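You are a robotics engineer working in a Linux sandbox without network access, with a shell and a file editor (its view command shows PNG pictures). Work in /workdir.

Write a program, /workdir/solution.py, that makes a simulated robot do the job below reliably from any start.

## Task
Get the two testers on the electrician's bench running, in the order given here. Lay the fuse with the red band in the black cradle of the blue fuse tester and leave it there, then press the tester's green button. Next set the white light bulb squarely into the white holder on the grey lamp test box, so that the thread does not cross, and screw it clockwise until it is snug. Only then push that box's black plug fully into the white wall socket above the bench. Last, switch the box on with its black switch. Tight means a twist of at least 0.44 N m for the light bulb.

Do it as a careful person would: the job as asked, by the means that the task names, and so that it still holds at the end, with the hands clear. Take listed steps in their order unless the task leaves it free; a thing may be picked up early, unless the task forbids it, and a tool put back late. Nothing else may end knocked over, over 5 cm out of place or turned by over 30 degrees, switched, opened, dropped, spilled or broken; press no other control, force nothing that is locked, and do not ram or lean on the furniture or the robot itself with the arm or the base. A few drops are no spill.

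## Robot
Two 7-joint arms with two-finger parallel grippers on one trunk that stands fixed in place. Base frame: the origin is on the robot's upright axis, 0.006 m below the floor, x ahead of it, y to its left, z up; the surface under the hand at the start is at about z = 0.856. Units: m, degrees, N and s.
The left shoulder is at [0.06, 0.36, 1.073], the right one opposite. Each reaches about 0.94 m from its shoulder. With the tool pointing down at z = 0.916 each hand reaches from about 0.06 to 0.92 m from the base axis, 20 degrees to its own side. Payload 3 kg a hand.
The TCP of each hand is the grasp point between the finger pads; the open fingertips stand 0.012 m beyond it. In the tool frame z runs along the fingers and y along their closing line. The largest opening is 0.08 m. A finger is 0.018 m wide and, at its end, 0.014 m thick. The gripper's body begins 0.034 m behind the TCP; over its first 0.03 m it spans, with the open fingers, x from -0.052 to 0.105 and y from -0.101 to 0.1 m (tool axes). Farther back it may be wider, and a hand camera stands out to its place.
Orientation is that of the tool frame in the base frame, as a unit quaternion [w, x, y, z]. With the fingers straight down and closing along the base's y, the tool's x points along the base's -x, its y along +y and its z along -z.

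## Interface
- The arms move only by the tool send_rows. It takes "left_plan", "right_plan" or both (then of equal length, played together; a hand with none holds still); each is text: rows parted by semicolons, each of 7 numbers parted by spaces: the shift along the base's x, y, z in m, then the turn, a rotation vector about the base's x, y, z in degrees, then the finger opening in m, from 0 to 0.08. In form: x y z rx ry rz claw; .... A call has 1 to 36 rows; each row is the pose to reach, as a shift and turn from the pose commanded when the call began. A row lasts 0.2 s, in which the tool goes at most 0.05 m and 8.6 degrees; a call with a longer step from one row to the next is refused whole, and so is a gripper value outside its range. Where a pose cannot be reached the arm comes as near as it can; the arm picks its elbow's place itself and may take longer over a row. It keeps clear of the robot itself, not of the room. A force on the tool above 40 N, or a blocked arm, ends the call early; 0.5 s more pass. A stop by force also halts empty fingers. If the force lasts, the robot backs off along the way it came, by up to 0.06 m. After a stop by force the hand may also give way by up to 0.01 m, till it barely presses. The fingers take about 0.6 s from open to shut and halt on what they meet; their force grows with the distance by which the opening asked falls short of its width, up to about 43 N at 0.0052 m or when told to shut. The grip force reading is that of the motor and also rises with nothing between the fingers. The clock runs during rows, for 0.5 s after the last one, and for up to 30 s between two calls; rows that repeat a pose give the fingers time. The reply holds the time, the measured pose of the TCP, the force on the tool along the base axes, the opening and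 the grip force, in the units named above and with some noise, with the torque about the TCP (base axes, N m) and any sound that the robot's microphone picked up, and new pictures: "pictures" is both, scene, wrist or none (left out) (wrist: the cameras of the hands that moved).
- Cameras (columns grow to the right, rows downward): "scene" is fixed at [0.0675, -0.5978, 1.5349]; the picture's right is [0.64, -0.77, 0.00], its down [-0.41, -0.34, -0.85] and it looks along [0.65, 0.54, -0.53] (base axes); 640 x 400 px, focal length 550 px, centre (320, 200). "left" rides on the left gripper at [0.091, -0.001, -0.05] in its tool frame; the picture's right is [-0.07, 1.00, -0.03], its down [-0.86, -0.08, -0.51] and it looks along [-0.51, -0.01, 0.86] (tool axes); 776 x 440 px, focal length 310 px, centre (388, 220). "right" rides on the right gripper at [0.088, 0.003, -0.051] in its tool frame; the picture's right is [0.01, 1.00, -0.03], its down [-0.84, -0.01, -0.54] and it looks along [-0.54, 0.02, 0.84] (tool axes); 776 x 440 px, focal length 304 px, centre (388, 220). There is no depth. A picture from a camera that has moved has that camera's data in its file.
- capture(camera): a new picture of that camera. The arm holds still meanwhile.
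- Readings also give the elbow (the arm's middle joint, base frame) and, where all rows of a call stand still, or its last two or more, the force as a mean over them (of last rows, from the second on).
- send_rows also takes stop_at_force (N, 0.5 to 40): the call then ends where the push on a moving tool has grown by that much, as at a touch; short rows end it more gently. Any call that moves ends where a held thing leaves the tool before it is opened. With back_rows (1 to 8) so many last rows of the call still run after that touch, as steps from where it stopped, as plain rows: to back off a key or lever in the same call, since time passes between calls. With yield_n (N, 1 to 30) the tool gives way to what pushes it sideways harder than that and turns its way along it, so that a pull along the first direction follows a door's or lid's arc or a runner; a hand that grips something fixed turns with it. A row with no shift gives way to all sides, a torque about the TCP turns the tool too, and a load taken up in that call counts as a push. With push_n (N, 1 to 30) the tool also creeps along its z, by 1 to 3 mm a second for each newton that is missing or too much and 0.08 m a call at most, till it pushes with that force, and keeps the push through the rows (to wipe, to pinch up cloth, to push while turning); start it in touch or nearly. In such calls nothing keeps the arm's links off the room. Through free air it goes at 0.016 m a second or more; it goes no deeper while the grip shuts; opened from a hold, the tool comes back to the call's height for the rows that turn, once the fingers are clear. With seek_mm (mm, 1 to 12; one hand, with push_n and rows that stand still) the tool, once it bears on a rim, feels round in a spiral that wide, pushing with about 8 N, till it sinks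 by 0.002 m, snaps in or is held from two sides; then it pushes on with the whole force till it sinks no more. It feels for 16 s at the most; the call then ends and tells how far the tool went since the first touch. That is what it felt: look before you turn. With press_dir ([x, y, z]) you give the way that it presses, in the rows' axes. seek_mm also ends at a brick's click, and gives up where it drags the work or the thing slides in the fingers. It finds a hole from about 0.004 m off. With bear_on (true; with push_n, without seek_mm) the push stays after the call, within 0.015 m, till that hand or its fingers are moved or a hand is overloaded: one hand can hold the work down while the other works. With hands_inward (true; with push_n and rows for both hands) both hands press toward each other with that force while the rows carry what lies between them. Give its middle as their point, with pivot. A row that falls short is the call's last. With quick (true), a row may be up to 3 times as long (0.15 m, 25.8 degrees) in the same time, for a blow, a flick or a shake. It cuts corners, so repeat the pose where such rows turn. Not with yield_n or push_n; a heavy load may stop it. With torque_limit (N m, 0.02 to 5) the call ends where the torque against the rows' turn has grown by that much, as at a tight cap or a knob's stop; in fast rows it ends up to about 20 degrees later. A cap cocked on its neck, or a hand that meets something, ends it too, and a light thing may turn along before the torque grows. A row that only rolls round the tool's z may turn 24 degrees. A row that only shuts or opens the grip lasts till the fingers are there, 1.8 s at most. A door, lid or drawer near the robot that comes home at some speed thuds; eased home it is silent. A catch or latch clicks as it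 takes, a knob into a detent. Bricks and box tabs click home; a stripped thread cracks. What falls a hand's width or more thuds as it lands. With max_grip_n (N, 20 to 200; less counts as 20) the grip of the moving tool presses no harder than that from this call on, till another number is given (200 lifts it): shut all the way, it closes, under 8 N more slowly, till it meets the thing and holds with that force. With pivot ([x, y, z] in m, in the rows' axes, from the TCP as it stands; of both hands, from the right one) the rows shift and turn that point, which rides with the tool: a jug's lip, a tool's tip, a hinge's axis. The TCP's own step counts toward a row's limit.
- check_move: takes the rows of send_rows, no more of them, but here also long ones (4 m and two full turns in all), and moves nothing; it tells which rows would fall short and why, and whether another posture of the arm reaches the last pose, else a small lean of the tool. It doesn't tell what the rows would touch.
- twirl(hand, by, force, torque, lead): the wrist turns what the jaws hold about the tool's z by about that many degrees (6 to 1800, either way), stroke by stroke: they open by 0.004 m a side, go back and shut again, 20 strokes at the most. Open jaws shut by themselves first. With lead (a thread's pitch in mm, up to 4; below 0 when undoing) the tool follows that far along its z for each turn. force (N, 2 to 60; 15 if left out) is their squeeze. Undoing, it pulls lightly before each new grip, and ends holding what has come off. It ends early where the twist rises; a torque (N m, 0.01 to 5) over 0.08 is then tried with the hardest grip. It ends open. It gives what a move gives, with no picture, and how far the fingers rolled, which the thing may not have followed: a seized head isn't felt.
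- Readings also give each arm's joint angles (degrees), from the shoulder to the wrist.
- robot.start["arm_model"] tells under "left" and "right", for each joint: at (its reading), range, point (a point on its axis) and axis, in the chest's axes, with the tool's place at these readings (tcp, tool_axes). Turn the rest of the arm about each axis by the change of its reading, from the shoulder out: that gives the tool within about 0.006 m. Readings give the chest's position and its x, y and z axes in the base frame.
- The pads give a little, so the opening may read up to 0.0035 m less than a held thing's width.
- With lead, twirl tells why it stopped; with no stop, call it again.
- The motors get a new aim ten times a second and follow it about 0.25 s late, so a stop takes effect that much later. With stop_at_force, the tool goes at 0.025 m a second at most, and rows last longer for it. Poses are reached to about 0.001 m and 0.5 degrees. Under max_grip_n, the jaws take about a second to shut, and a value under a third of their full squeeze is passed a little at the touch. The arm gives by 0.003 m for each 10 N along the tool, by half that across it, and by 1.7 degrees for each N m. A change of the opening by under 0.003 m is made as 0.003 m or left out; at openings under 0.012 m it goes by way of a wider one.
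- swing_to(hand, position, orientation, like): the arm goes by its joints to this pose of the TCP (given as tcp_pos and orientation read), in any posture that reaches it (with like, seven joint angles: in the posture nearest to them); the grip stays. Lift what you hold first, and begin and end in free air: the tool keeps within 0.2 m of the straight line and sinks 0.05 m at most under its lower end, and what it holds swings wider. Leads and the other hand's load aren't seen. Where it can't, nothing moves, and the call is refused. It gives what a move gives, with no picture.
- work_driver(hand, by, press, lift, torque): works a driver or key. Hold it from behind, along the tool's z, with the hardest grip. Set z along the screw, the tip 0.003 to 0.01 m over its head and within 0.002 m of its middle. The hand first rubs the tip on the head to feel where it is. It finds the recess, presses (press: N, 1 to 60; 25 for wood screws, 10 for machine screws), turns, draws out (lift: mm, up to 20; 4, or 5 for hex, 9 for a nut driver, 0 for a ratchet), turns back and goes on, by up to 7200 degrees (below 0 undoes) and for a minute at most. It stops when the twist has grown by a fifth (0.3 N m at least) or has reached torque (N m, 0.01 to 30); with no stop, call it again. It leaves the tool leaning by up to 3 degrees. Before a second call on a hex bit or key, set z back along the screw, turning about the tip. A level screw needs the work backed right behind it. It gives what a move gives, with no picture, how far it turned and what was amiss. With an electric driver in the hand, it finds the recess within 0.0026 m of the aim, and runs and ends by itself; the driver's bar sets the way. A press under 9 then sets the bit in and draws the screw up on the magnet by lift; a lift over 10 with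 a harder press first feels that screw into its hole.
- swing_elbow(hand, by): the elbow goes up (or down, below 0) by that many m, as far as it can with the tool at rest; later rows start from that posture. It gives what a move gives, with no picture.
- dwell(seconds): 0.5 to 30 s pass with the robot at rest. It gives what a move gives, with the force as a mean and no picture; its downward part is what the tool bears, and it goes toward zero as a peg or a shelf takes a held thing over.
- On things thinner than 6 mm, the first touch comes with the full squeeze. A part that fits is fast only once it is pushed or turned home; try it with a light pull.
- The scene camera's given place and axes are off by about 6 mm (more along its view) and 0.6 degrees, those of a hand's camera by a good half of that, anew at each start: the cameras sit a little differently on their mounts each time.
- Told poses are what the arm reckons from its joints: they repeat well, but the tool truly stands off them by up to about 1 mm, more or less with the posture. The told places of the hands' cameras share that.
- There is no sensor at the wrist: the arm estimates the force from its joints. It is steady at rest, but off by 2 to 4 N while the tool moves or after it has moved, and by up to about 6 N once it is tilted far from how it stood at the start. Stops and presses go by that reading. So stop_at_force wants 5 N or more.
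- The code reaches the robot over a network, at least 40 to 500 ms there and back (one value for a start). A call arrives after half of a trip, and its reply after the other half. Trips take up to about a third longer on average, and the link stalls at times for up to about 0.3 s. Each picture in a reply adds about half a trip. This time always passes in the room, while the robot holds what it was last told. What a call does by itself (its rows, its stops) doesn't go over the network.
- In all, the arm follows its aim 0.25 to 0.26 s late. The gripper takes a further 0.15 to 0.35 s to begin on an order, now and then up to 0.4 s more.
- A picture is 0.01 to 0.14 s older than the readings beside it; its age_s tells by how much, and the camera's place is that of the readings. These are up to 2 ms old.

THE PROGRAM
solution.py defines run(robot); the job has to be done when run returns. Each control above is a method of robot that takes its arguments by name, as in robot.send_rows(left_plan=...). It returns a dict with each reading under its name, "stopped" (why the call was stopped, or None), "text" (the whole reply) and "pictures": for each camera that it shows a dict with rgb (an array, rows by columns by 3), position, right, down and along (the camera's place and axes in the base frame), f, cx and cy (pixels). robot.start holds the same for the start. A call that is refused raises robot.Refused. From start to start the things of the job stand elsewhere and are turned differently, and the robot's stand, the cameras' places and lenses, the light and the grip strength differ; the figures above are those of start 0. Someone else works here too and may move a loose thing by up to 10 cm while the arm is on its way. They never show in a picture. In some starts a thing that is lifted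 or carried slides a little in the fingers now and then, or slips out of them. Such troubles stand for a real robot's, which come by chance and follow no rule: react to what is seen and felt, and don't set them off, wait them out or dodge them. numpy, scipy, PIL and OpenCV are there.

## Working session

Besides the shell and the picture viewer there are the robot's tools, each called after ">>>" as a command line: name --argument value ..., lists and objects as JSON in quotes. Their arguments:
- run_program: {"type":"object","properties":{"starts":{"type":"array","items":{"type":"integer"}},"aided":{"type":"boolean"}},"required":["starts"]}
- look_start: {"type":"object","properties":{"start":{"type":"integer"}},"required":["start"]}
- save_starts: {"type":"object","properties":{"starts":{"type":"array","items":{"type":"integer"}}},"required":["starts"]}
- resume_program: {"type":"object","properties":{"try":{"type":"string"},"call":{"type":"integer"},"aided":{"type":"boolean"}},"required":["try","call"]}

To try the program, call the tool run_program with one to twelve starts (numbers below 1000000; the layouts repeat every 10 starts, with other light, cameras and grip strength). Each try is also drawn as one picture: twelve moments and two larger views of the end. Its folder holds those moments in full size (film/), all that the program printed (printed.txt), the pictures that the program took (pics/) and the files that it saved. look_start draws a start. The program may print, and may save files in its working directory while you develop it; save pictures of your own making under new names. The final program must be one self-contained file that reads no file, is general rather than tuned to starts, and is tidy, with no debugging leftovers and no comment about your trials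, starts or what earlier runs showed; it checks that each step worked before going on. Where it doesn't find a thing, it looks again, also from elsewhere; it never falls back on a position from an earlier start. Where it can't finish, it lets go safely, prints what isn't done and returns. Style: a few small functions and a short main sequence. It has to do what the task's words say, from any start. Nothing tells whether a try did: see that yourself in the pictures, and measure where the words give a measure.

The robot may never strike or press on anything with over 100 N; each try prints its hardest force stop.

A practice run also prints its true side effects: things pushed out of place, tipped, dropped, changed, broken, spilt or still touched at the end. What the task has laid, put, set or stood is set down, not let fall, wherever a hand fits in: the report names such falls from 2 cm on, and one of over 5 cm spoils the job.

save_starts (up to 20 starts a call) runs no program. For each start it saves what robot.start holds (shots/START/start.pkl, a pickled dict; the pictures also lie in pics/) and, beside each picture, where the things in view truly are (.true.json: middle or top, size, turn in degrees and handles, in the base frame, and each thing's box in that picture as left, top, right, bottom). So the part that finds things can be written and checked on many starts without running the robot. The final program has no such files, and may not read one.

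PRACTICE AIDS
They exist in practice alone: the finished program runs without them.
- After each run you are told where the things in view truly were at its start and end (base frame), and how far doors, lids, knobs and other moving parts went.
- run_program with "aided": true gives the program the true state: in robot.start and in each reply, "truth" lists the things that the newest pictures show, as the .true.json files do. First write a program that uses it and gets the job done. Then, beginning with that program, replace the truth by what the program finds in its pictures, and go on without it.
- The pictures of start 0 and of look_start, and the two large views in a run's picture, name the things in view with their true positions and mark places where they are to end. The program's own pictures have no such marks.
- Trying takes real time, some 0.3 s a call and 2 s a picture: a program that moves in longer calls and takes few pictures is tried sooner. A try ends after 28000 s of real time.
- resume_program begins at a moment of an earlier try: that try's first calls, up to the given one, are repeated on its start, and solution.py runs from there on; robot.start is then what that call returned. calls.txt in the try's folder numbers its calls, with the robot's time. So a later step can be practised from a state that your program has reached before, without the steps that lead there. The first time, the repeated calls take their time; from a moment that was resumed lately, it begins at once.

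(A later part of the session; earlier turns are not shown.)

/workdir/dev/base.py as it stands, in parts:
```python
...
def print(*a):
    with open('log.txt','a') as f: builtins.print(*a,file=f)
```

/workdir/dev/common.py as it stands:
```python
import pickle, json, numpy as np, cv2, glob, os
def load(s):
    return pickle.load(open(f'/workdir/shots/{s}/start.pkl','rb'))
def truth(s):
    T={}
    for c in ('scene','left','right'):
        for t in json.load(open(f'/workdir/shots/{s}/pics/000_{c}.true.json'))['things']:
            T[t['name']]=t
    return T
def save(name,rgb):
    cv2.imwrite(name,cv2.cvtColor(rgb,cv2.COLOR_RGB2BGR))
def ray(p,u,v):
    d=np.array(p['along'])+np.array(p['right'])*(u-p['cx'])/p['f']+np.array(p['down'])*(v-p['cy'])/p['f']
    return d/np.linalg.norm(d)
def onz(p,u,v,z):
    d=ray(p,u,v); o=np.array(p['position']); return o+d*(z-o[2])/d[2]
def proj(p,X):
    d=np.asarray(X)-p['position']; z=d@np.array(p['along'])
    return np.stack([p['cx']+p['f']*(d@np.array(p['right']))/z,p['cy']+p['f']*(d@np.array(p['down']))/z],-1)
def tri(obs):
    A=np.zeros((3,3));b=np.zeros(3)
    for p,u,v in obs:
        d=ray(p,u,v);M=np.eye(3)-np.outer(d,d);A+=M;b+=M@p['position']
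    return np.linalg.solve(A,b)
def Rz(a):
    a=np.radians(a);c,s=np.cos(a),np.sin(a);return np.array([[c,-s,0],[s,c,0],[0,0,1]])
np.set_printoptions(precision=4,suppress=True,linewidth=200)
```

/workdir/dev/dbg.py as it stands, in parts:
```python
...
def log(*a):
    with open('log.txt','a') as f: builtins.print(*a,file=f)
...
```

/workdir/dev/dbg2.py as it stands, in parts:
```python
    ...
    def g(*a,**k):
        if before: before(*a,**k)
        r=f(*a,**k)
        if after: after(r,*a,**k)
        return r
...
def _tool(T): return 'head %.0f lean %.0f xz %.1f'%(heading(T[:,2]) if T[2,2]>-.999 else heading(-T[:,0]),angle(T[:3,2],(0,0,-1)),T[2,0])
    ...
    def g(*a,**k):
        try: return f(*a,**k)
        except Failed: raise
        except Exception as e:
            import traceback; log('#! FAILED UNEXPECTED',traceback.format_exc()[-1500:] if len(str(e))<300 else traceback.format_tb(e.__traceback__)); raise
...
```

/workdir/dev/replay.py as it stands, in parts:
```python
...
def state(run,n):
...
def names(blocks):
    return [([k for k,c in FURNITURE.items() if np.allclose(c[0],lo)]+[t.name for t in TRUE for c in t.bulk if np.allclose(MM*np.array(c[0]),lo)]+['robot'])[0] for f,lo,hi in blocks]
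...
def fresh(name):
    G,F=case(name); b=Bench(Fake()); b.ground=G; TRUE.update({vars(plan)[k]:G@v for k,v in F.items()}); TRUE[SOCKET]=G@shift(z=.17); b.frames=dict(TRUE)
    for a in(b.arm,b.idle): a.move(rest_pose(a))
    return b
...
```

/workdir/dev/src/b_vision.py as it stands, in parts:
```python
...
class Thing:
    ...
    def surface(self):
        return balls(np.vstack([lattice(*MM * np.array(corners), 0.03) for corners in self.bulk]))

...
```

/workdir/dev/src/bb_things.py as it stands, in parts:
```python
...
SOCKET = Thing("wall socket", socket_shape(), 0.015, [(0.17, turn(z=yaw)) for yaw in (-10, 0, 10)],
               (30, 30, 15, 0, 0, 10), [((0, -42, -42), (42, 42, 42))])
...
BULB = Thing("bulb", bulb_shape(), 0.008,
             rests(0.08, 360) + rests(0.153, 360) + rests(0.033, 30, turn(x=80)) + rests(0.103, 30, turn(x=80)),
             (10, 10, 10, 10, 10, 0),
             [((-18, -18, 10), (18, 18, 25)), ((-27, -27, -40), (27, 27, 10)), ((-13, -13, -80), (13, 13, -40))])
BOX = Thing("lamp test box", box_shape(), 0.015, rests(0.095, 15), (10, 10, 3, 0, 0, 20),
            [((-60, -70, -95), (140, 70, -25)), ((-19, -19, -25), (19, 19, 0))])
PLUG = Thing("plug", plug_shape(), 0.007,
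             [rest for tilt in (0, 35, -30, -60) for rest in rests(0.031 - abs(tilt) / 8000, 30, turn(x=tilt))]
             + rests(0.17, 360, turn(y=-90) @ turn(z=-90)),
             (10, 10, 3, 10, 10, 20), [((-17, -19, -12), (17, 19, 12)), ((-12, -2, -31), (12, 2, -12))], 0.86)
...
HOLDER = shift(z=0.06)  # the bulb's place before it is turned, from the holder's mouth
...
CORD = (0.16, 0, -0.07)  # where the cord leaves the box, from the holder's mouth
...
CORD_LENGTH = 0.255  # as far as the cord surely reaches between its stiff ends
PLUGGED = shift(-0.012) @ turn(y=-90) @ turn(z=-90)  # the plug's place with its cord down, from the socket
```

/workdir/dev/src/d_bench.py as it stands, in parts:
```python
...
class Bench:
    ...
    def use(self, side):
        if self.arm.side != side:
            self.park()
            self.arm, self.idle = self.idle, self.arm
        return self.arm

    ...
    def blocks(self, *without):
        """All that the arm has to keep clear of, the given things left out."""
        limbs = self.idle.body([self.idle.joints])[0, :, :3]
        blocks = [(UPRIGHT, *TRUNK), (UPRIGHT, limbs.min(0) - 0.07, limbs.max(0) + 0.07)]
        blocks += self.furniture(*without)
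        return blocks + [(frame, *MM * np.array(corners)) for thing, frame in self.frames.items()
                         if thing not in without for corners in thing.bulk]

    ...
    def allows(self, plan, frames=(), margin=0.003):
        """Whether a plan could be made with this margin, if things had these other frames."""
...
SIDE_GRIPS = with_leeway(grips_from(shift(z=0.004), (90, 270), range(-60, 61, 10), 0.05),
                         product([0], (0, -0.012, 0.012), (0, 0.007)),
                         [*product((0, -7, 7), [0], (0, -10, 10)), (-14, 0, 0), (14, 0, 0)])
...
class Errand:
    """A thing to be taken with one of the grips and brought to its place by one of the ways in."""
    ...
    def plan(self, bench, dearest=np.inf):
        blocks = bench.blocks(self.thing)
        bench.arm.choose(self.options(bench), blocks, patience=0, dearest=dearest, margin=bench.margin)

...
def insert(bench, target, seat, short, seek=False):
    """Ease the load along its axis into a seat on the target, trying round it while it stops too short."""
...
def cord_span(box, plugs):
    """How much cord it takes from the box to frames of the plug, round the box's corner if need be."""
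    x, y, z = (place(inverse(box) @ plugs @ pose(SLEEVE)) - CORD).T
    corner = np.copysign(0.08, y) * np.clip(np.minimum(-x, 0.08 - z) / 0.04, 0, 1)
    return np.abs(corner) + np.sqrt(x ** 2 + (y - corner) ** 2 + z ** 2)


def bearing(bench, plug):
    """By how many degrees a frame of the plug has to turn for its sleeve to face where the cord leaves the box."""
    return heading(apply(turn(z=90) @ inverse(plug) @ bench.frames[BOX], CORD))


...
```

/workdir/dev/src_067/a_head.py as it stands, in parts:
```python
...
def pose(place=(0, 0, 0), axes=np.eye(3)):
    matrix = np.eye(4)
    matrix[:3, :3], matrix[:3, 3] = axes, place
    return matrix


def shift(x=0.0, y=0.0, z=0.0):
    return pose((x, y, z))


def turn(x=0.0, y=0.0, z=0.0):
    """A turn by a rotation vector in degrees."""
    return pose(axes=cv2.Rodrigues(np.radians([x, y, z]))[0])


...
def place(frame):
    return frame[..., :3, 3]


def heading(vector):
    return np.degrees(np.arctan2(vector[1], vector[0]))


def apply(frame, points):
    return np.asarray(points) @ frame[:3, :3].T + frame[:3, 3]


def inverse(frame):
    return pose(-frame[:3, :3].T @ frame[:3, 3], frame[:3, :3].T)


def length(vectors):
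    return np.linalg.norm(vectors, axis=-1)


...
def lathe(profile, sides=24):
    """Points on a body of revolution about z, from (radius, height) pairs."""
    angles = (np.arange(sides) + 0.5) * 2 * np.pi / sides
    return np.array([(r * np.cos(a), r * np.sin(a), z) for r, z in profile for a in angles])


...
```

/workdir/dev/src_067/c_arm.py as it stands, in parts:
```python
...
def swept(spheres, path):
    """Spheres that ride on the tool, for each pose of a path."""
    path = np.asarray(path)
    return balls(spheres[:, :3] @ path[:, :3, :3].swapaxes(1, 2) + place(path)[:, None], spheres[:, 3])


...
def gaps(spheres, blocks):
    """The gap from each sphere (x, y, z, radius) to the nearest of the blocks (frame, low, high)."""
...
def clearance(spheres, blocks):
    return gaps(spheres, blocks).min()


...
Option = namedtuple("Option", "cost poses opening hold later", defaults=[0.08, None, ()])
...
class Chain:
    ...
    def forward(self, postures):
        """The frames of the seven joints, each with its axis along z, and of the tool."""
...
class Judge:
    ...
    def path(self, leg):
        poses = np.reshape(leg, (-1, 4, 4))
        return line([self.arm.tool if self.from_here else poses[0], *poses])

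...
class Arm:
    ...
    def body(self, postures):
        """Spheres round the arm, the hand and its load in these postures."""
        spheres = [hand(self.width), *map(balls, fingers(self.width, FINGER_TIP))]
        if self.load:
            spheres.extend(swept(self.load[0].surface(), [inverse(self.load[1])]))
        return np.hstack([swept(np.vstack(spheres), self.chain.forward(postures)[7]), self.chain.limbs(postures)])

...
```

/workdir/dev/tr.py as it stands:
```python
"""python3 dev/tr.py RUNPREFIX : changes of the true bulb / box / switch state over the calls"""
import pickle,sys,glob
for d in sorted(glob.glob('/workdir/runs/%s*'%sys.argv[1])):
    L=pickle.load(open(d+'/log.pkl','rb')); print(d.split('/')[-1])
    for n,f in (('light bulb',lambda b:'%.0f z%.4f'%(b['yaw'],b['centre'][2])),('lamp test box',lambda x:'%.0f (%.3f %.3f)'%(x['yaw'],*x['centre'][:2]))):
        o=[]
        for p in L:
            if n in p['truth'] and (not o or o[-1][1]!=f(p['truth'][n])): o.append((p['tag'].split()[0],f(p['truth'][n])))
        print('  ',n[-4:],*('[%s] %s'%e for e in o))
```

View /tmp/m.png

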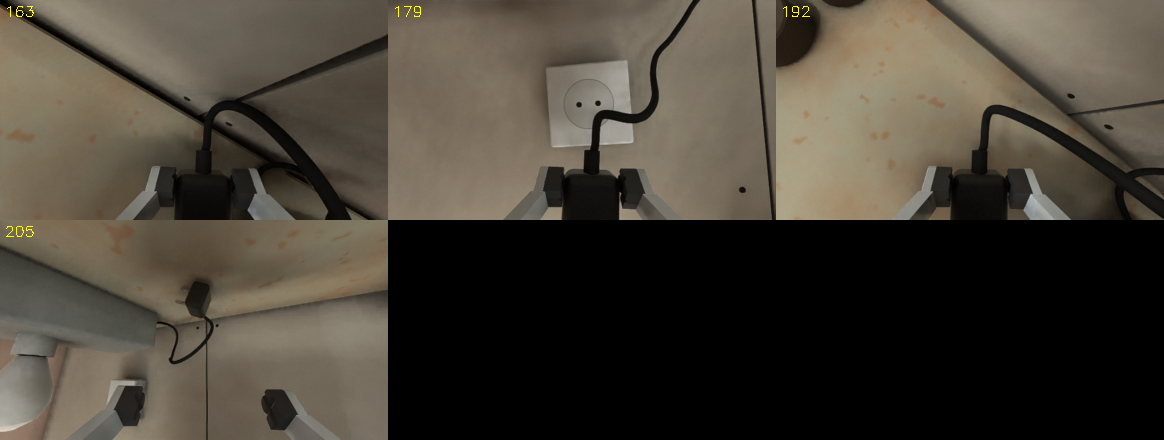

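View /workdir/runs/070_start138/film.png

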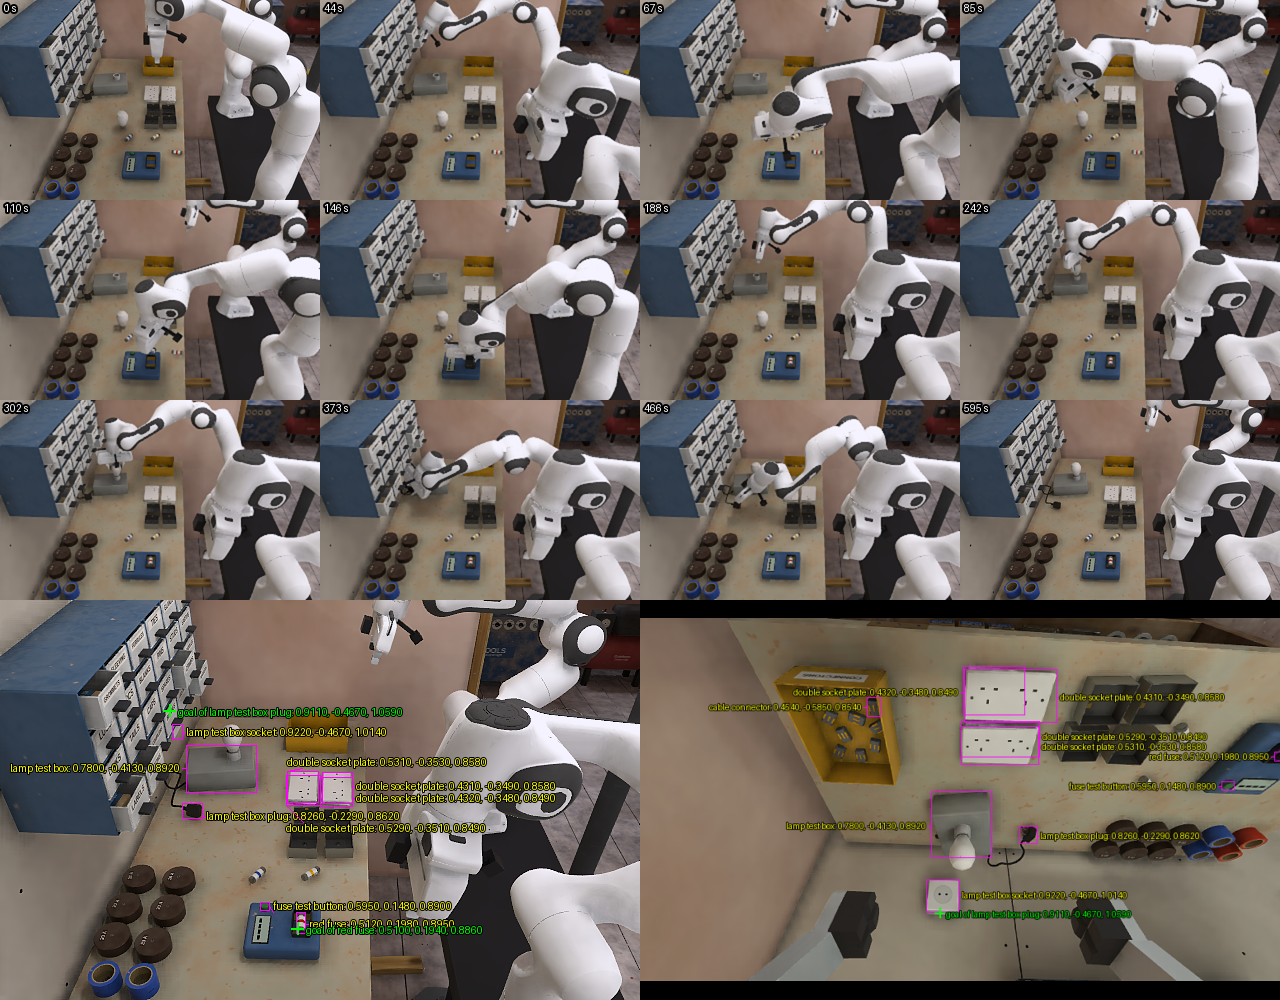

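```bash
cd /workdir && cat dev/replay.py | cut -c1-220; grep -E '^!177' runs/070_start138/log.txt | cut -c150-700; grep -E '^.?(18[6-9]|19[0-9]|200) ' runs/069_start138/log.txt | cut -c1-160 | tail -8
```

```text
"""bench state of a run at a fit index, and reasons why options fail"""
import sys; sys.path.insert(0,'/workdir/dev')
import plan
from plan import *
from collections import Counter
def state(run,n):
    d=glob.glob('/workdir/runs/%s*'%run)[0]; F=pickle.load(open(d+'/fits.pkl','rb')); L=pickle.load(open(d+'/log.pkl','rb'))
    TH={t.name:t for t in vars(plan).values() if isinstance(t,Thing)}; b=Bench(Fake())
    for kind,name,fr,V in F[:n+1]:
        if kind=='fit' and 'yellow' not in name and 'blue' not in name: b.frames[TH[name]]=fr
        if kind=='fit' and name=='wall socket': b.ground=raised(fr,-.17)
    r=L[V[-1][0]]['reply']
    for a in(b.arm,b.idle): a.read(r,UPRIGHT)
    TRUE.update(b.frames); return b,F
def names(blocks):
    return [([k for k,c in FURNITURE.items() if np.allclose(c[0],lo)]+[t.name for t in TRUE for c in t.bulk if np.allclose(MM*np.array(c[0]),lo)]+['robot'])[0] for f,lo,hi in blocks]
def reasons(arm,O,blocks,here=False,top=12):
    ex={}; N=names(blocks)
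    for o in O:
        path=line([arm.tool if here else o.poses[0],*o.poses]); g=hand_clearance(o.poses,o.opening,blocks)
        if g>-.005: g=hand_clearance(path,o.opening,blocks)
        if g<-.005 and not here: continue
        key='%s>%s'%(plan._tool(o.poses[1]),plan._tool(o.poses[-1]))
        if g<.003: k='hand %s %.0f'%(N[np.argmin([hand_clearance(path,o.opening,[b]) for b in blocks])],g*1000)
        else:
            S,ok=arm.chain.solve(o.poses[0],SEED_POSTURES); S=[arm.joints] if here else S[ok]
            for n in range(2,len(o.poses)+1):
                P=arm.chain.follow(line([path[0],*o.poses[:n]]),S) if len(S) else []
                if not len(P): break
            if not len(P): k='lost%d'%(n-1) if len(S) else 'unreach'
            else:
                c=np.array([[clearance(arm.chain.limbs(p),[b]) for b in blocks] for p in P]); i=c.min(1).argmax()
                k='%s %d/%d limb %s %.0f gap %.0f'%('OK' if c[i].min()>.005 else 'no',(c.min(1)>.005).sum(),len(P),N[c[i].argmin()],c[i].min()*1000,g*1000)
        ex.setdefault(key,Counter())[k]+=1
    for k,v in sorted(ex.items(),key=lambda e:-sum(s[:2] in('OK','no') for s in e[1]))[:top]: print(' ',k,dict(v.most_common(5)))
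def fresh(name):
    G,F=case(name); b=Bench(Fake()); b.ground=G; TRUE.update({vars(plan)[k]:G@v for k,v in F.items()}); TRUE[SOCKET]=G@shift(z=.17); b.frames=dict(TRUE)
    for a in(b.arm,b.idle): a.move(rest_pose(a))
    return b
def show(b,n,f): f=inverse(b.ground)@f; print(n,place(f).round(3),'yaw %.0f tilt %.0f top->%.0f'%(heading(f[:,0]),angle(f[:3,2],(0,0,1)),heading(f[:,2])))
def perpose(arm,O,blocks,top=10):
    N=names(blocks); R=[]
    for o in O:
        segs=[line([a,a,c]) for a,c in zip(o.poses,o.poses[1:])]; g=[hand_clearance(p,o.opening,blocks) for p in segs]; R.append((min(g),o,g,segs))
    seen=Counter()
    for m,o,g,segs in sorted(R,key=lambda e:-e[0]):
        key='%s>%s'%(plan._tool(o.poses[1]),plan._tool(o.poses[-1])); seen[key]+=1
        if seen[key]>1: continue
        if len(seen)>top: break
        S,ok=arm.chain.solve(o.poses[-1],SEED_POSTURES); L=max([clearance(arm.chain.limbs([s]),blocks) for s in S[ok]],default=-1)
        S,ok=arm.chain.solve(o.poses[0],SEED_POSTURES); L0=max([clearance(arm.chain.limbs([s]),blocks) for s in S[ok]],default=-1)
        print('  c%.1f'%o.cost,key,'limbs %.0f %.0f'%(L0*1000,L*1000),[('%.0f'%(x*1000))+(N[np.argmin([hand_clearance(p,o.opening,[k]) for k in blocks])][:6] if x<.004 else '') for x,p in zip(g,segs)])
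def ends(b,grips,lo=-.02):
    e=Errand(PLUG,grips,[]); bl=b.blocks(PLUG); N=names(bl); home=b.frames[SOCKET]@PLUGGED; seen=set()
    for g in list(e.free_grips(b))[::-1]:
        k=plan._tool(home@g.hold)
        if k in seen: continue
        seen.add(k); out=[]; m=1
        for T in (g.poses[1],home@shift(z=.005)@g.hold,home@shift(z=.028)@g.hold):
            S,ok=b.arm.chain.solve(T,SEED_POSTURES); c=np.array([[clearance(b.arm.chain.limbs([s]),[x]) for x in bl] for s in S[ok]]); h=[hand_clearance([T],.05,[x]) for x in bl]; m=min(m,*h)
            out.append('%.0f %s '%(1000*min(h),N[np.argmin(h)][:6])+('/ %.0f %s'%(1000*c.min(1).max(),N[c[c.min(1).argmax()].argmin()][:6]) if ok.any() else 'unreach'))
        if m>lo: print('  ',plan._tool(g.poses[1]),k,out)
(right hand): the force on the tool passed its limit at 52 N (the readings are from after the stop); the commanded pose is
.193 swing_to r t 418.4 [0.8308, -0.378, 1.024] F [2.3, -0.8, -1.0] M [-0.04, 0.27, 0.05] w 0.0362 q [17, 31, -24, 102, -34, 2, 56] dq 0.6   
.194 swing_to r t 419.7 [0.8382, -0.4012, 1.0523] F [-0.5, -2.1, -2.5] M [-0.14, -0.08, 0.41] w 0.0362 q [12, 30, -21, 101, -32, 0, 65] dq 1.4   
.195 swing_to r t 420.9 [0.8438, -0.409, 1.0856] F [-0.2, -1.4, -1.9] M [-0.03, 0.04, 0.35] w 0.0362 q [9, 28, -18, 100, -34, -1, 58] dq 3.6   
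.196 swing_to r t 422.2 [0.8417, -0.4368, 1.0948] F [-1.6, -1.7, -2.8] M [0.0, 0.11, 0.26] w 0.0362 q [4, 27, -15, 99, -40, -1, 59] dq 0.9   
.197 swing_to r t 423.9 [0.8242, -0.4417, 1.1008] F [-0.9, -1.6, -2.6] M [0.02, -0.01, 0.26] w 0.0362 q [-16, 26, 3, 102, -50, -13, 62] dq 8.3   
.198 swing_to r t 425.2 [0.8422, -0.4557, 1.0997] F [-2.1, -0.6, -2.2] M [0.03, 0.11, 0.3] w 0.0362 q [-26, 31, 14, 96, -55, -9, 54] dq 7.4   
.199 swing_to r t 426.7 [0.8577, -0.4728, 1.0532] F [0.0, -1.7, -2.7] M [0.05, -0.26, 0.3] w 0.0362 q [-34, 38, 24, 91, -61, -1, 48] dq 2.4   
.200 swing_to r t 427.9 [0.8596, -0.4646, 1.0016] F [-1.5, -0.6, -0.4] M [-0.08, -0.1, 0.15] w 0.0362 q [-37, 44, 30, 89, -63, 4, 40] dq 3.4   
```

```bash
cd /workdir && cat > dev/t_swing.py <<'E'
"""python3 dev/t_swing.py RUN FIT first last : model clearance along the logged swing postures"""
import sys,re; sys.path.insert(0,'/workdir/dev')
from replay import *
run=sys.argv[1]; b,F=state(run,int(sys.argv[2])); Q=[]
for l in open(glob.glob('/workdir/runs/%s*'%run)[0]+'/log.txt'):
    m=re.match(r'.(\d+) \w+ (.) t .* w (\S+) q \[([^]]*)\]',l)
    if m and int(sys.argv[3])<=int(m[1])<=int(sys.argv[4]): Q.append((m[1],np.radians(eval(m[4])),float(m[3]))); side=m[2]
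arm=b.arm if side=='r' else b.use.__self__.idle
if side=='l': b.arm,b.idle=b.idle,b.arm
bl=b.blocks(PLUG); N=names(bl)
for (n0,a,w),(n,c,w) in zip(Q,Q[1:]):
    arm.width=w; S=arm.body(np.linspace(a,c,12)); g=np.array([gaps(S,[x]) for x in bl]); o=np.argsort(g.min((1,2)))[:3]
    T=arm.chain.forward(c[None])[7][0]; sph=lambda i: apply(inverse(T),S[-1][g[i].min(0).argmin()][:3]).round(2)
    print(n,np.degrees(c).round(),plan._tool(T),[(N[i][:8],round(1000*g[i].min()),sph(i).tolist()) for i in o[:2]])
E
python3 dev/t_swing.py 070_start138 29 168 177 2>&1 | tail -12 | cut -c1-220;  python3 dev/t_swing.py 069_start138 37 196 200 2>&1 | tail -12 | cut -c1-220; python3 dev/tr.py 070_start138 | tail -5 | cut -c1-200
```

```text
169 [ 39.  35. -37. 103. -20.  11.  52.] -22/44/-0.7 [('drawer c', 25, [-0.0, 0.0, -0.21]), ('lamp tes', 75, [0.01, -0.03, 0.01])]
170 [ 25.  32. -26. 102. -32.   3.  48.] -12/48/-0.7 [('drawer c', 17, [-0.0, 0.0, -0.18]), ('lamp tes', 75, [0.01, -0.03, 0.01])]
171 [ 19.  32. -25. 102. -33.   2.  53.] -16/48/-0.7 [('drawer c', 14, [-0.0, 0.0, -0.21]), ('lamp tes', 61, [0.09, 0.0, -0.07])]
172 [ 16.  31. -24. 102. -32.   0.  62.] -15/50/-0.7 [('drawer c', 13, [-0.0, 0.0, -0.21]), ('lamp tes', 61, [0.09, 0.0, -0.07])]
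173 [ 11.  29. -20. 100. -30.  -2.  59.] -12/55/-0.8 [('drawer c', 9, [-0.0, 0.0, -0.18]), ('wall soc', 62, [-0.01, -0.02, 0.01])]
174 [  4.  27. -16.  99. -39.  -1.  56.] -14/56/-0.8 [('drawer c', 11, [-0.01, 0.09, -0.1]), ('wall soc', 62, [-0.01, 0.02, 0.01])]
175 [-16.  26.   3. 102. -50. -13.  63.] -1/61/-0.8 [('drawer c', 14, [-0.01, 0.09, -0.1]), ('wall soc', 66, [0.01, 0.03, 0.01])]
176 [-25.  30.  13.  96. -55.  -8.  55.] -2/61/-0.9 [('drawer c', 23, [0.01, 0.09, -0.1]), ('wall soc', 73, [0.01, -0.02, 0.01])]
177 [-32.  36.  21.  92. -61.  -3.  52.] -3/57/-0.8 [('drawer c', 37, [-0.01, 0.09, -0.1]), ('wall soc', 43, [-0.01, 0.03, 0.01])]
197 [-16.  26.   3. 102. -50. -13.  62.] -1/61/-0.8 [('drawer c', 7, [-0.01, 0.09, -0.1]), ('wall soc', 68, [0.01, 0.02, 0.01])]
198 [-26.  31.  14.  96. -55.  -9.  54.] -1/61/-0.9 [('drawer c', 21, [0.01, 0.09, -0.1]), ('wall soc', 69, [0.01, 0.02, 0.01])]
199 [-34.  38.  24.  91. -61.  -1.  48.] -3/56/-0.8 [('wall soc', 37, [-0.01, 0.03, 0.01]), ('drawer c', 40, [-0.01, 0.09, -0.1])]
200 [-37.  44.  30.  89. -63.   4.  40.] -2/51/-0.8 [('lamp tes', 28, [0.09, 0.0, -0.07]), ('wall soc', 34, [-0.01, 0.03, 0.01])]
070_start138
   bulb [26] -2 z0.8980 [105] -1 z0.9100 [112] -23 z1.0020 [149] 74 z0.9700
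    box [0] 8 (0.782 -0.413) [149] 8 (0.780 -0.413)
```

```bash
cd /workdir && cat dev/pp; sed -n 1,200p dev/plan.py | cut -c1-220
```

```text
#!/bin/bash
# usage: dev/pp STEPS cases...   (offline planner on two cores)
s=$1; shift; printf '%s\n' "$@" | timeout ${T:-560} xargs -P2 -n1 python3 /workdir/dev/plan.py $s 2>&1 | grep -v "^ \|^Trace"
"""offline planner test: python3 dev/plan.py STEP[,STEP] START|rN ...   (kinematic fake robot, true frames)"""
import sys,time; sys.path.insert(0,'/workdir/dev')
import os; os.environ['OMP_NUM_THREADS']=os.environ['OPENBLAS_NUM_THREADS']='1'
from common import *
for _f in ('a','b','bb','c','d','e'): exec(open(glob.glob('/workdir/dev/src/%s_*'%_f)[0]).read())
def layouts():
    if os.path.exists('/workdir/dev/layouts.pkl'): return pickle.load(open('/workdir/dev/layouts.pkl','rb'))
    out={}
    for d in glob.glob('/workdir/runs/015*'):
        T=pickle.load(open(d+'/log.pkl','rb'))[-1]['truth']; t=T['lamp test box socket']
        G=pose(t['centre'])@turn(z=t['yaw']+90)@shift(-.011,0,-.17); z=G[2,3]; F={}
        t=T['red fuse']; F['FUSE']=pose(t['centre'])@turn(z=t['yaw'])
        for c in('blue','yellow'): t=T[c+' fuse']; F[c.upper()+'_FUSE']=pose(t['centre'])@turn(z=t['yaw'])
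        t=T['fuse cradle']; F['TESTER']=pose(t['top'])@turn(z=t['yaw']+90)@shift(.085,-.046,.008)
        t=T['light bulb']; F['BULB']=shift(*t['centre'][:2],z+.08)
        t=T['lamp test box']; F['BOX']=pose(t['centre'])@turn(z=t['yaw'])@shift(-.04,0,.0475)
        t=T['lamp test box plug']; F['PLUG']=pose(t['centre'])@turn(z=t['yaw'])@shift(z=.0095)
        out[int(d.split('start')[1])%10]={k:inverse(G)@v for k,v in F.items()}
    pickle.dump(out,open('/workdir/dev/layouts.pkl','wb')); return out
LAY=layouts()
LAY[3]['PLUG']=shift(-.035,.063,.029)@turn(z=118)@turn(x=-12)@turn(y=-4); LAY[4]['PLUG']=LAY[4]['PLUG']@turn(x=21); LAY[7]['PLUG']=LAY[7]['PLUG']@turn(y=-10)
def case(name):
    if name[0]!='r':
        t=truth(name)['lamp test box socket']; F=dict(LAY[int(name)%10])
        return pose(t['centre'])@turn(z=t['yaw']+90)@shift(-.011,0,-.17),F
    r=np.random.default_rng(int(name[1:])); u=r.uniform; yaw=u(-7,7)
    G=shift(u(.79,.92)+yaw*.008,u(-.47,-.36)+yaw*.016,u(.84,.865))@turn(z=yaw); F=dict(LAY[r.integers(10)])
    while True:
        B=shift(u(-.21,-.07),u(.03,.33),.095)@turn(z=u(-180,180) if os.environ.get('ANY') else u(-185,15))@shift(-.04); c=apply(B,lattice((-.06,-.07,0),(.14,.07,0)))
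        if c[:,0].max()>.035 or c[:,0].min()<-.315 or c[:,1].max()>.44: continue
        bl=[(B,*MM*np.array(BOX.bulk[0]))]; ex=apply(B,(.14,0,-.064))
        P=shift(u(-.24,-.02) if u()<.5 else u(-.045,-.02),u(-.2,.3),.031)@turn(z=u(-180,180))@turn(x=r.choice([0,0,u(-20,20)]))
        if clearance(balls([place(P)]),bl)<.045 or not .08<length(place(P)-ex)<.32: continue
        U=shift(u(-.3,-.05),u(-.1,.45),.08)
        if clearance(balls([place(U)-(0,0,.03)]),bl)<.06 or length(place(U-P)[:2])<.09: continue
        F.update(BOX=B,PLUG=P,BULB=U); return G,F
class Fake:
    class Refused(Exception): pass
    def __init__(s):
        s.start=load(0); s.r={k:v for k,v in s.start.items() if k!='pictures'}; s.n=0
        s.ch={d:Chain(s.start['arm_model'][d],pose(s.start['chest position'])) for d in('left','right')}; s.cmd={d:s.ch[d].forward([np.radians(s.r[d+'_joint angles'])])[7,0] for d in s.ch}
        for d in s.ch: s.put(d,np.radians(s.r[d+'_joint angles']))
        s.start=dict(s.r)
    def put(s,d,q,stopped=None):
        T=s.ch[d].forward([q])[7,0]; x,y,z,w=Rotation.from_matrix(T[:3,:3]).as_quat(); s.n+=1
        s.r.update({d+'_joint angles':np.degrees(q),d+'_tcp_pos':place(T),d+'_orientation':[w,x,y,z],'stopped':stopped,'heard':'click snap'}); return s.r
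    def swing_to(s,hand,position,orientation,like): s.cmd[hand]=s.ch[hand].forward([np.radians(like)])[7,0]; return s.put(hand,np.radians(like))
    def send_rows(s,**k):
        d='left' if 'left_plan' in k else 'right'; q=np.radians(s.r[d+'_joint angles']); C=s.cmd[d]
        for row in k[d+'_plan'].split(';'):
            v=np.array(row.split(),float); s.cmd[d]=pose(place(C)+v[:3],(turn(*v[3:6])@C)[:3,:3]); (n,),ok=s.ch[d].solve(s.cmd[d],q[None])
            if not ok.all(): say('SHORT')
            else: q=n
        s.r[d+'_gripper_width']=v[6] or s.w
        return s.put(d,q)
class Done(Exception): pass
OUT=[]
def say(*a): OUT.append(' '.join(map(str,a)))
class V:
    def __init__(s,arm): s.camera=arm.tool@pose(CAMERA)
    def glows(s,m): return any("o30" in o for o in OUT)
Arm.look=lambda a:V(a)
def _tool(T): return '%.0f/%.0f/%+.1f'%(heading(T[:,2]) if T[2,2]>-.999 else heading(-T[:,0]),angle(T[:3,2],(0,0,-1)),T[2,0])
_choose=Arm.choose
def choose(arm,options,blocks,*a,**k):
    t=time.time(); options=list(options); o,q=_choose(arm,options,blocks,*a,**k)
    if len(o.poses)>1 and not k.get('from_here') and 'patience' not in k and not arm.load: say('[c%.1f %s>%s gap%s o%.0f %.0fs]'%(o.cost,_tool(o.poses[1]),_tool([*o.poses,*o.later][-1]),'/'.join('%.0f'%(1000*hand_clearan
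    return o,q
Arm.choose=choose; LAST=[]
_route=Arm.route
def route(arm,goal,lack):
    n=[0,1]; t=time.time()
    def l(s,rigour): n[:]=n[0]+1,rigour; return lack(s,rigour)
    try: S=_route(arm,goal,l)
    except Blocked: say('NOROUTE',np.degrees([arm.joints,goal]).round().astype(int).tolist()); raise
    if n[1]<1 or arm.load: say('<%s%d r%.2f s%d d%.0f %.0fs>'%('L' if arm.load else '',*n,len(S),np.abs(goal-arm.joints).sum(),time.time()-t))
    return S
Arm.route=route
TRUE={}
def _fit(thing,views,guesses): return Match(100,.9,TRUE[thing])
REAL_FIT=Thing.fit; Thing.__repr__=lambda t:t.name; Thing.fit=_fit; Thing.guesses=lambda t,*a:[TRUE[t]]
Bench.confirm=lambda b,t,v,*a:b.frames[t]
def check_load(arm,play=1): return Match(99,1,arm.tool@inverse(arm.load[1])),None
def insert(bench,target,seat,*a,**k): bench.arm.move(seat@bench.arm.load[1]); raise Done
_let=let_go
def let_go(bench):
    arm=bench.arm; t=arm.load[0]; F=arm.tool@inverse(arm.load[1]); F[2,3]+=bench.ground[2,3]-apply(F,t.shape.samples[:,:3])[:,2].min(); arm.move(F@arm.load[1])
    if t is BOX and length(place(F-TRUE[t]))>.06: R=inverse(TRUE[t])@TRUE[PLUG]; R[0,3]+=.04; TRUE[PLUG]=F@R@shift(z=-.007)@turn(x=-45)
    TRUE[t]=F; F=inverse(bench.ground)@F; say('put',t.name,place(F)[:2].round(2),'%.0f'%heading(F[:,0])); _let(bench)
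_feel=Arm.feel
def feel(arm,goal,force,*a):
    if force==15:
        M=goal@inverse(arm.aim); c=TRUE[BOX]@shift(.04); say('slide %.0fdeg'%heading(M[:,0]),place(inverse(c)@M@c).round(3)[:2])
        for t in(BOX,BULB): TRUE[t]=M@TRUE[t]
    return _feel(arm,goal,force,*a)
Arm.feel=feel
_shed=shed_the_cord
def shed_the_cord(b):
    _shed(b); F=b.arm.tool@inverse(b.arm.load[1]); say('shed %.0f'%bearing(b,F),_tool(b.arm.tool))
def everything(b):
    r=b.arm.robot; b.locate(SOCKET,35,3); b.park(); say('first',r.n)
    for f,w,t,F in((fit_the_bulb,.057,BULB,TRUE[BOX]@HOLDER),(plug_in,.04,PLUG,TRUE[SOCKET]@PLUGGED)):
        r.w=w
        try: f(b)
        except Done: b.arm.load=None; withdraw(b,t); TRUE[t]=b.frames[t]=F
    r.w=.013; switch_on(b)
def test(name,step):
    G,F=case(name); robot=Fake(); b=Bench(robot); b.ground=G; OUT.clear(); LAST.clear()
    TRUE.update({globals()[k]:G@v for k,v in F.items()}); TRUE[SOCKET]=G@shift(z=.17)
    if step in('plug','switch'): TRUE[BULB]=TRUE[BOX]@HOLDER
    if step=='switch': TRUE[PLUG]=TRUE[SOCKET]@PLUGGED
    r=np.random.default_rng(abs(int(name.lstrip('r'))))
    if step=='lying': h,t=BULB.rests[1+r.integers(12)]; TRUE[BULB]=raised(pose(place(TRUE[BULB])),h-.08)@t
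    if step.startswith('rolled'):
        r=np.random.default_rng([int(name.lstrip('r')),int(step[6:])]); step='lying'; b.frames=dict(TRUE); bl=b.blocks(BULB,'bench',FUSE); h,t=BULB.rests[2+r.integers(12)]
        free=lambda M:clearance(balls(apply(M,BULB.shape.samples[::7,:3])),bl)>0 and (inverse(G)@M)[0,3]>-.56 and (inverse(G)@M)[1,3]>-.33
        while True:
            f=r.uniform(); p=place(TRUE[BULB])*f+(1-f)*place(TRUE[BOX])+r.normal(0,.03,3); p[2]=G[2,3]+.031; M=pose(p)@turn(z=r.uniform(0,360))@turn(x=r.choice([78,87]))@turn(z=r.uniform(0,360))
            if free(M): break
        d=pose(apply(turn(z=r.uniform(0,360)),(.002,0,0)))
        for _ in range(r.integers(100)):
            if free(d@M): M=d@M
        TRUE[BULB]=M; TRUE[FUSE]=TRUE[TESTER]@CRADLE; M=inverse(G)@M; say('bulb',place(M)[:2].round(3),'%.0f'%heading(M[:,2]))
    if step.startswith('moved'):
        r=np.random.default_rng([int(name.lstrip('r')),int(step[5:])]); step='fuse'; b.frames=dict(TRUE); bl=b.blocks(FUSE,'bench')
        while True:
            M=pose(apply(turn(z=r.uniform(0,360)),(r.uniform(.04,.1),0,0)))@TRUE[FUSE]@turn(z=r.uniform(-40,40))
            if clearance(balls(apply(M,lattice((-.025,-.009,0),(.025,.009,0),.01))),bl)>.008 and (inverse(G)@M)[0,3]>-.56: break
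        TRUE[FUSE]=M; M=inverse(G)@M; say('fuse',place(M)[:2].round(3),'%.0f'%heading(M[:,0]))
    b.frames=dict(TRUE); robot.w=dict(fuse=.0155,bulb=.057,lying=.057,plug=.04,switch=.013,button=0,room=.04,all=.04)[step]
    for a in(b.arm,b.idle): a.move(rest_pose(a))
    if step=='button': b.use('left')
    f=dict(fuse=lay_the_fuse,button=press_the_button,bulb=fit_the_bulb,lying=fit_the_bulb,plug=plug_in,switch=switch_on,all=everything)[step]
    def g(b):
        try: f(b)
        except Failed as e: import traceback; say('FAILED:',e,[f.name for f in traceback.extract_tb(e.__traceback__)][1:-2]); raise
    t=time.time()
    try: ok=not persist(g,b,int(os.environ.get('A',1)))
    except Done: ok=True
    d=lambda k:'%s(%.2f,%.2f,%.0f)'%(k.lower(),*place(F[k])[:2],heading(F[k][:,0]))
    print('ok ' if ok else 'BAD',name,step,*(map(d,('BOX','PLUG','BULB')) if not ok or os.environ.get('V') else ()),*OUT,'calls',robot.n,'%.0fs'%(time.time()-t),flush=True); return b
if __name__=='__main__':
    for step in sys.argv[1].split(','):
        for n in sys.argv[2:]: test(n,step)
```

```bash
cd /workdir && cat > dev/t_give.py <<'E'
import sys; sys.path.insert(0,'/workdir/dev')
from replay import *
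for n in sys.argv[1:]:
    b=fresh(n); b.frames[BULB]=b.frames[BOX]@HOLDER
    e=Errand(PLUG, SIDE_GRIPS, [Option(0, b.frames[SOCKET] @ PLUGGED @ [shift(z=0.028), shift(z=0.005)])])
    out=[]
    for p in(e.plan_plainly,e.plan):
        for give in(0,.018,-.018):
            ok=b.allows(p,{BULB:pose(give*b.ground[:3,1])@b.frames[BULB]}); out.append(int(ok))
            if ok and not give: break
        if out[0]: break
    f=lambda t:(lambda F:'(%.3f %.3f %.0f)'%(*place(F)[:2],heading(F[:,0])))(inverse(b.ground)@b.frames[t])
    print(n,out,'box',f(BOX),'plug',f(PLUG),'away %.0f'%bearing(b,b.frames[PLUG]),flush=True)
E
printf '%s\n' 0 1 2 3 4 5 6 7 8 9 | timeout 560 xargs -P2 -n1 python3 dev/t_give.py 2>&1 | tail -12 | cut -c1-200
```

```text
0 [1] box (-0.214 0.224 -0) plug (-0.175 -0.011 145) away 8
1 [0, 0, 0, 1] box (-0.094 0.334 -105) plug (-0.028 0.068 -59) away -77
3 [0, 0, 0, 1] box (-0.157 0.189 -1) plug (-0.035 0.063 119) away 45
2 [0, 0, 0, 0, 0, 0] box (-0.157 0.085 -172) plug (-0.099 -0.185 -135) away -4
4 [0, 0, 0, 0, 0, 0] box (-0.057 0.330 -141) plug (-0.025 0.062 14) away -149
5 [1] box (-0.215 0.178 -44) plug (-0.218 -0.120 52) away 96
6 [0, 0, 0, 0, 1, 0] box (-0.159 0.119 2) plug (-0.082 -0.013 -88) away -123
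7 [0, 0, 0, 0, 0, 0] box (-0.068 0.278 -122) plug (-0.029 0.070 -18) away -102
9 [1] box (-0.201 0.191 -86) plug (-0.046 -0.121 155) away 69
8 [0, 0, 0, 0, 1, 0] box (-0.170 0.042 10) plug (-0.026 0.184 115) away -108
```

```bash
cd /workdir && cat > dev/t_give.py <<'E'
import sys; sys.path.insert(0,'/workdir/dev')
from replay import *
for n in sys.argv[1:]:
    b=fresh(n); box=b.frames[BOX]; b.frames[BULB]=box@HOLDER
    e=Errand(PLUG, SIDE_GRIPS, [Option(0, b.frames[SOCKET] @ PLUGGED @ [shift(z=0.028), shift(z=0.005)])])
    t=time.time(); out=[('nobulb',*[int(b.allows(p,{BULB:shift(5)})) for p in(e.plan_plainly,e.plan)])]
    for spin in(8,14,20,-14):
        end=box@pose(CORD)@turn(z=-spin)@inverse(pose(CORD))
        out.append((spin,*[int(b.allows(p,{BOX:end,BULB:end@HOLDER},m)) for p,m in((e.plan_plainly,.003),(e.plan,.003),(e.plan,.008))]))
    print(n,out,'%.0fs'%(time.time()-t),flush=True)
E
printf '%s\n' 1 2 3 4 6 7 8 18 16 | timeout 560 xargs -P2 -n1 python3 dev/t_give.py 2>&1 | tail -12 | cut -c1-200
```

```text
1 [('nobulb', 0, 1), (8, 0, 1, 0), (14, 0, 1, 0), (20, 0, 1, 0), (-14, 0, 1, 0)] 1s
2 [('nobulb', 0, 0), (8, 0, 0, 0), (14, 0, 0, 0), (20, 0, 0, 0), (-14, 0, 0, 0)] 1s
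4 [('nobulb', 0, 0), (8, 0, 0, 0), (14, 0, 0, 0), (20, 0, 0, 0), (-14, 0, 0, 0)] 0s
3 [('nobulb', 0, 1), (8, 1, 1, 1), (14, 1, 1, 1), (20, 1, 1, 1), (-14, 0, 0, 0)] 2s
6 [('nobulb', 0, 1), (8, 0, 1, 1), (14, 1, 1, 1), (20, 1, 1, 1), (-14, 0, 0, 0)] 3s
7 [('nobulb', 0, 0), (8, 0, 0, 0), (14, 0, 0, 0), (20, 0, 0, 0), (-14, 0, 0, 0)] 2s
8 [('nobulb', 0, 1), (8, 0, 0, 0), (14, 0, 0, 0), (20, 0, 0, 0), (-14, 0, 1, 0)] 1s
18 [('nobulb', 0, 1), (8, 0, 0, 0), (14, 0, 0, 0), (20, 0, 0, 0), (-14, 0, 1, 0)] 1s
16 [('nobulb', 0, 1), (8, 0, 1, 1), (14, 1, 1, 1), (20, 1, 1, 1), (-14, 0, 0, 0)] 3s
```

```bash
cd /workdir && cat > dev/t_give.py <<'E'
import sys; sys.path.insert(0,'/workdir/dev')
from replay import *
for n in sys.argv[1:]:
    b=fresh(n); box=b.frames[BOX]; b.frames[BULB]=box@HOLDER; blocks=b.blocks(BOX,BULB,'bench')
    e=Errand(PLUG, SIDE_GRIPS, [Option(0, b.frames[SOCKET] @ PLUGGED @ [shift(z=0.028), shift(z=0.005)])])
    t=time.time(); out=[]
    for move, spin in product(lathe([(0.02, 0), (0.033, 0)], 10), (5, 14, 25)):
        end = box @ shift(0.04) @ pose(move) @ turn(z=-spin) @ shift(-0.04)
        if clearance(swept(BOX.surface(), [end]), blocks) > 0.008 and cord_span(end, b.frames[PLUG]) < CORD_LENGTH:
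            r=[int(b.allows(p,{BOX:end,BULB:end@HOLDER},m)) for p,m in((e.plan_plainly,.003),(e.plan_plainly,.008),(e.plan,.003),(e.plan,.008))]
            r.append(int(b.allows(plan_switching,{BOX:end,BULB:end@HOLDER,PLUG:b.frames[SOCKET]@PLUGGED},.008)))
            if any(r[:4]): out.append((round(100*length(move)+spin/10,1),'(%d,%d,%d)'%(*move[:2]*1000,spin),''.join(map(str,r)),'%.0f'%(1000*length(apply(end,CORD)-apply(box,CORD)))))
    print(n,len(out),*['%s:%s:%s'%o[1:] for o in sorted(out)[:22]],'%.0fs'%(time.time()-t),flush=True)
E
printf '%s\n' 2 4 6 7 8 18 | timeout 560 xargs -P2 -n1 python3 dev/t_give.py 2>&1 | tail -12 | cut -c1-600
```

```text
4 0 0s
2 0 0s
7 0 13s
6 27 (-11,16,5):00110:13 (-19,6,5):00100:20 (0,20,5):00110:10 (11,16,5):00110:13 (-11,16,14):00110:20 (-19,6,14):00100:32 (0,20,14):00110:10 (11,16,14):00110:15 (19,6,14):00100:28 (-19,26,5):00110:26 (-31,10,5):00110:32 (0,33,5):11110:23 (19,26,5):10110:25 (31,10,5):00100:31 (-11,16,25):00101:41 (0,20,25):00111:33 (11,16,25):00110:35 (19,6,25):00100:45 (-19,26,14):00111:23 (-31,10,14):00111:40 (0,33,14):10110:5 (19,26,14):10110:16 29s
8 16 (-19,6,14):00101:32 (19,6,14):00100:28 (-19,-26,5):00100:42 (-31,10,5):00101:32 (19,-26,5):00100:42 (-11,16,25):00101:41 (-19,6,25):00101:54 (0,20,25):00101:33 (11,16,25):00101:35 (19,-6,25):00101:57 (19,6,25):00101:45 (-19,-26,14):00101:60 (-31,10,14):00101:40 (0,-33,14):00101:62 (-31,10,25):00101:59 (31,-10,25):00101:64 17s
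18 24 (-11,16,5):00100:13 (-19,6,5):00100:20 (-11,16,14):00101:20 (-19,6,14):00101:32 (19,6,14):00100:28 (-19,-26,5):10101:42 (-19,26,5):00100:26 (-31,10,5):00101:32 (19,-26,5):00100:42 (-11,16,25):00111:41 (-19,6,25):10111:54 (0,20,25):00101:33 (11,16,25):00101:35 (19,-6,25):00101:57 (19,6,25):00101:45 (-19,-26,14):00101:60 (-19,26,14):00101:23 (-31,-10,14):00101:53 (-31,10,14):10111:40 (0,-33,14):00101:62 (-19,26,25):00111:39 (-31,-10,25):10101:74 17s
```

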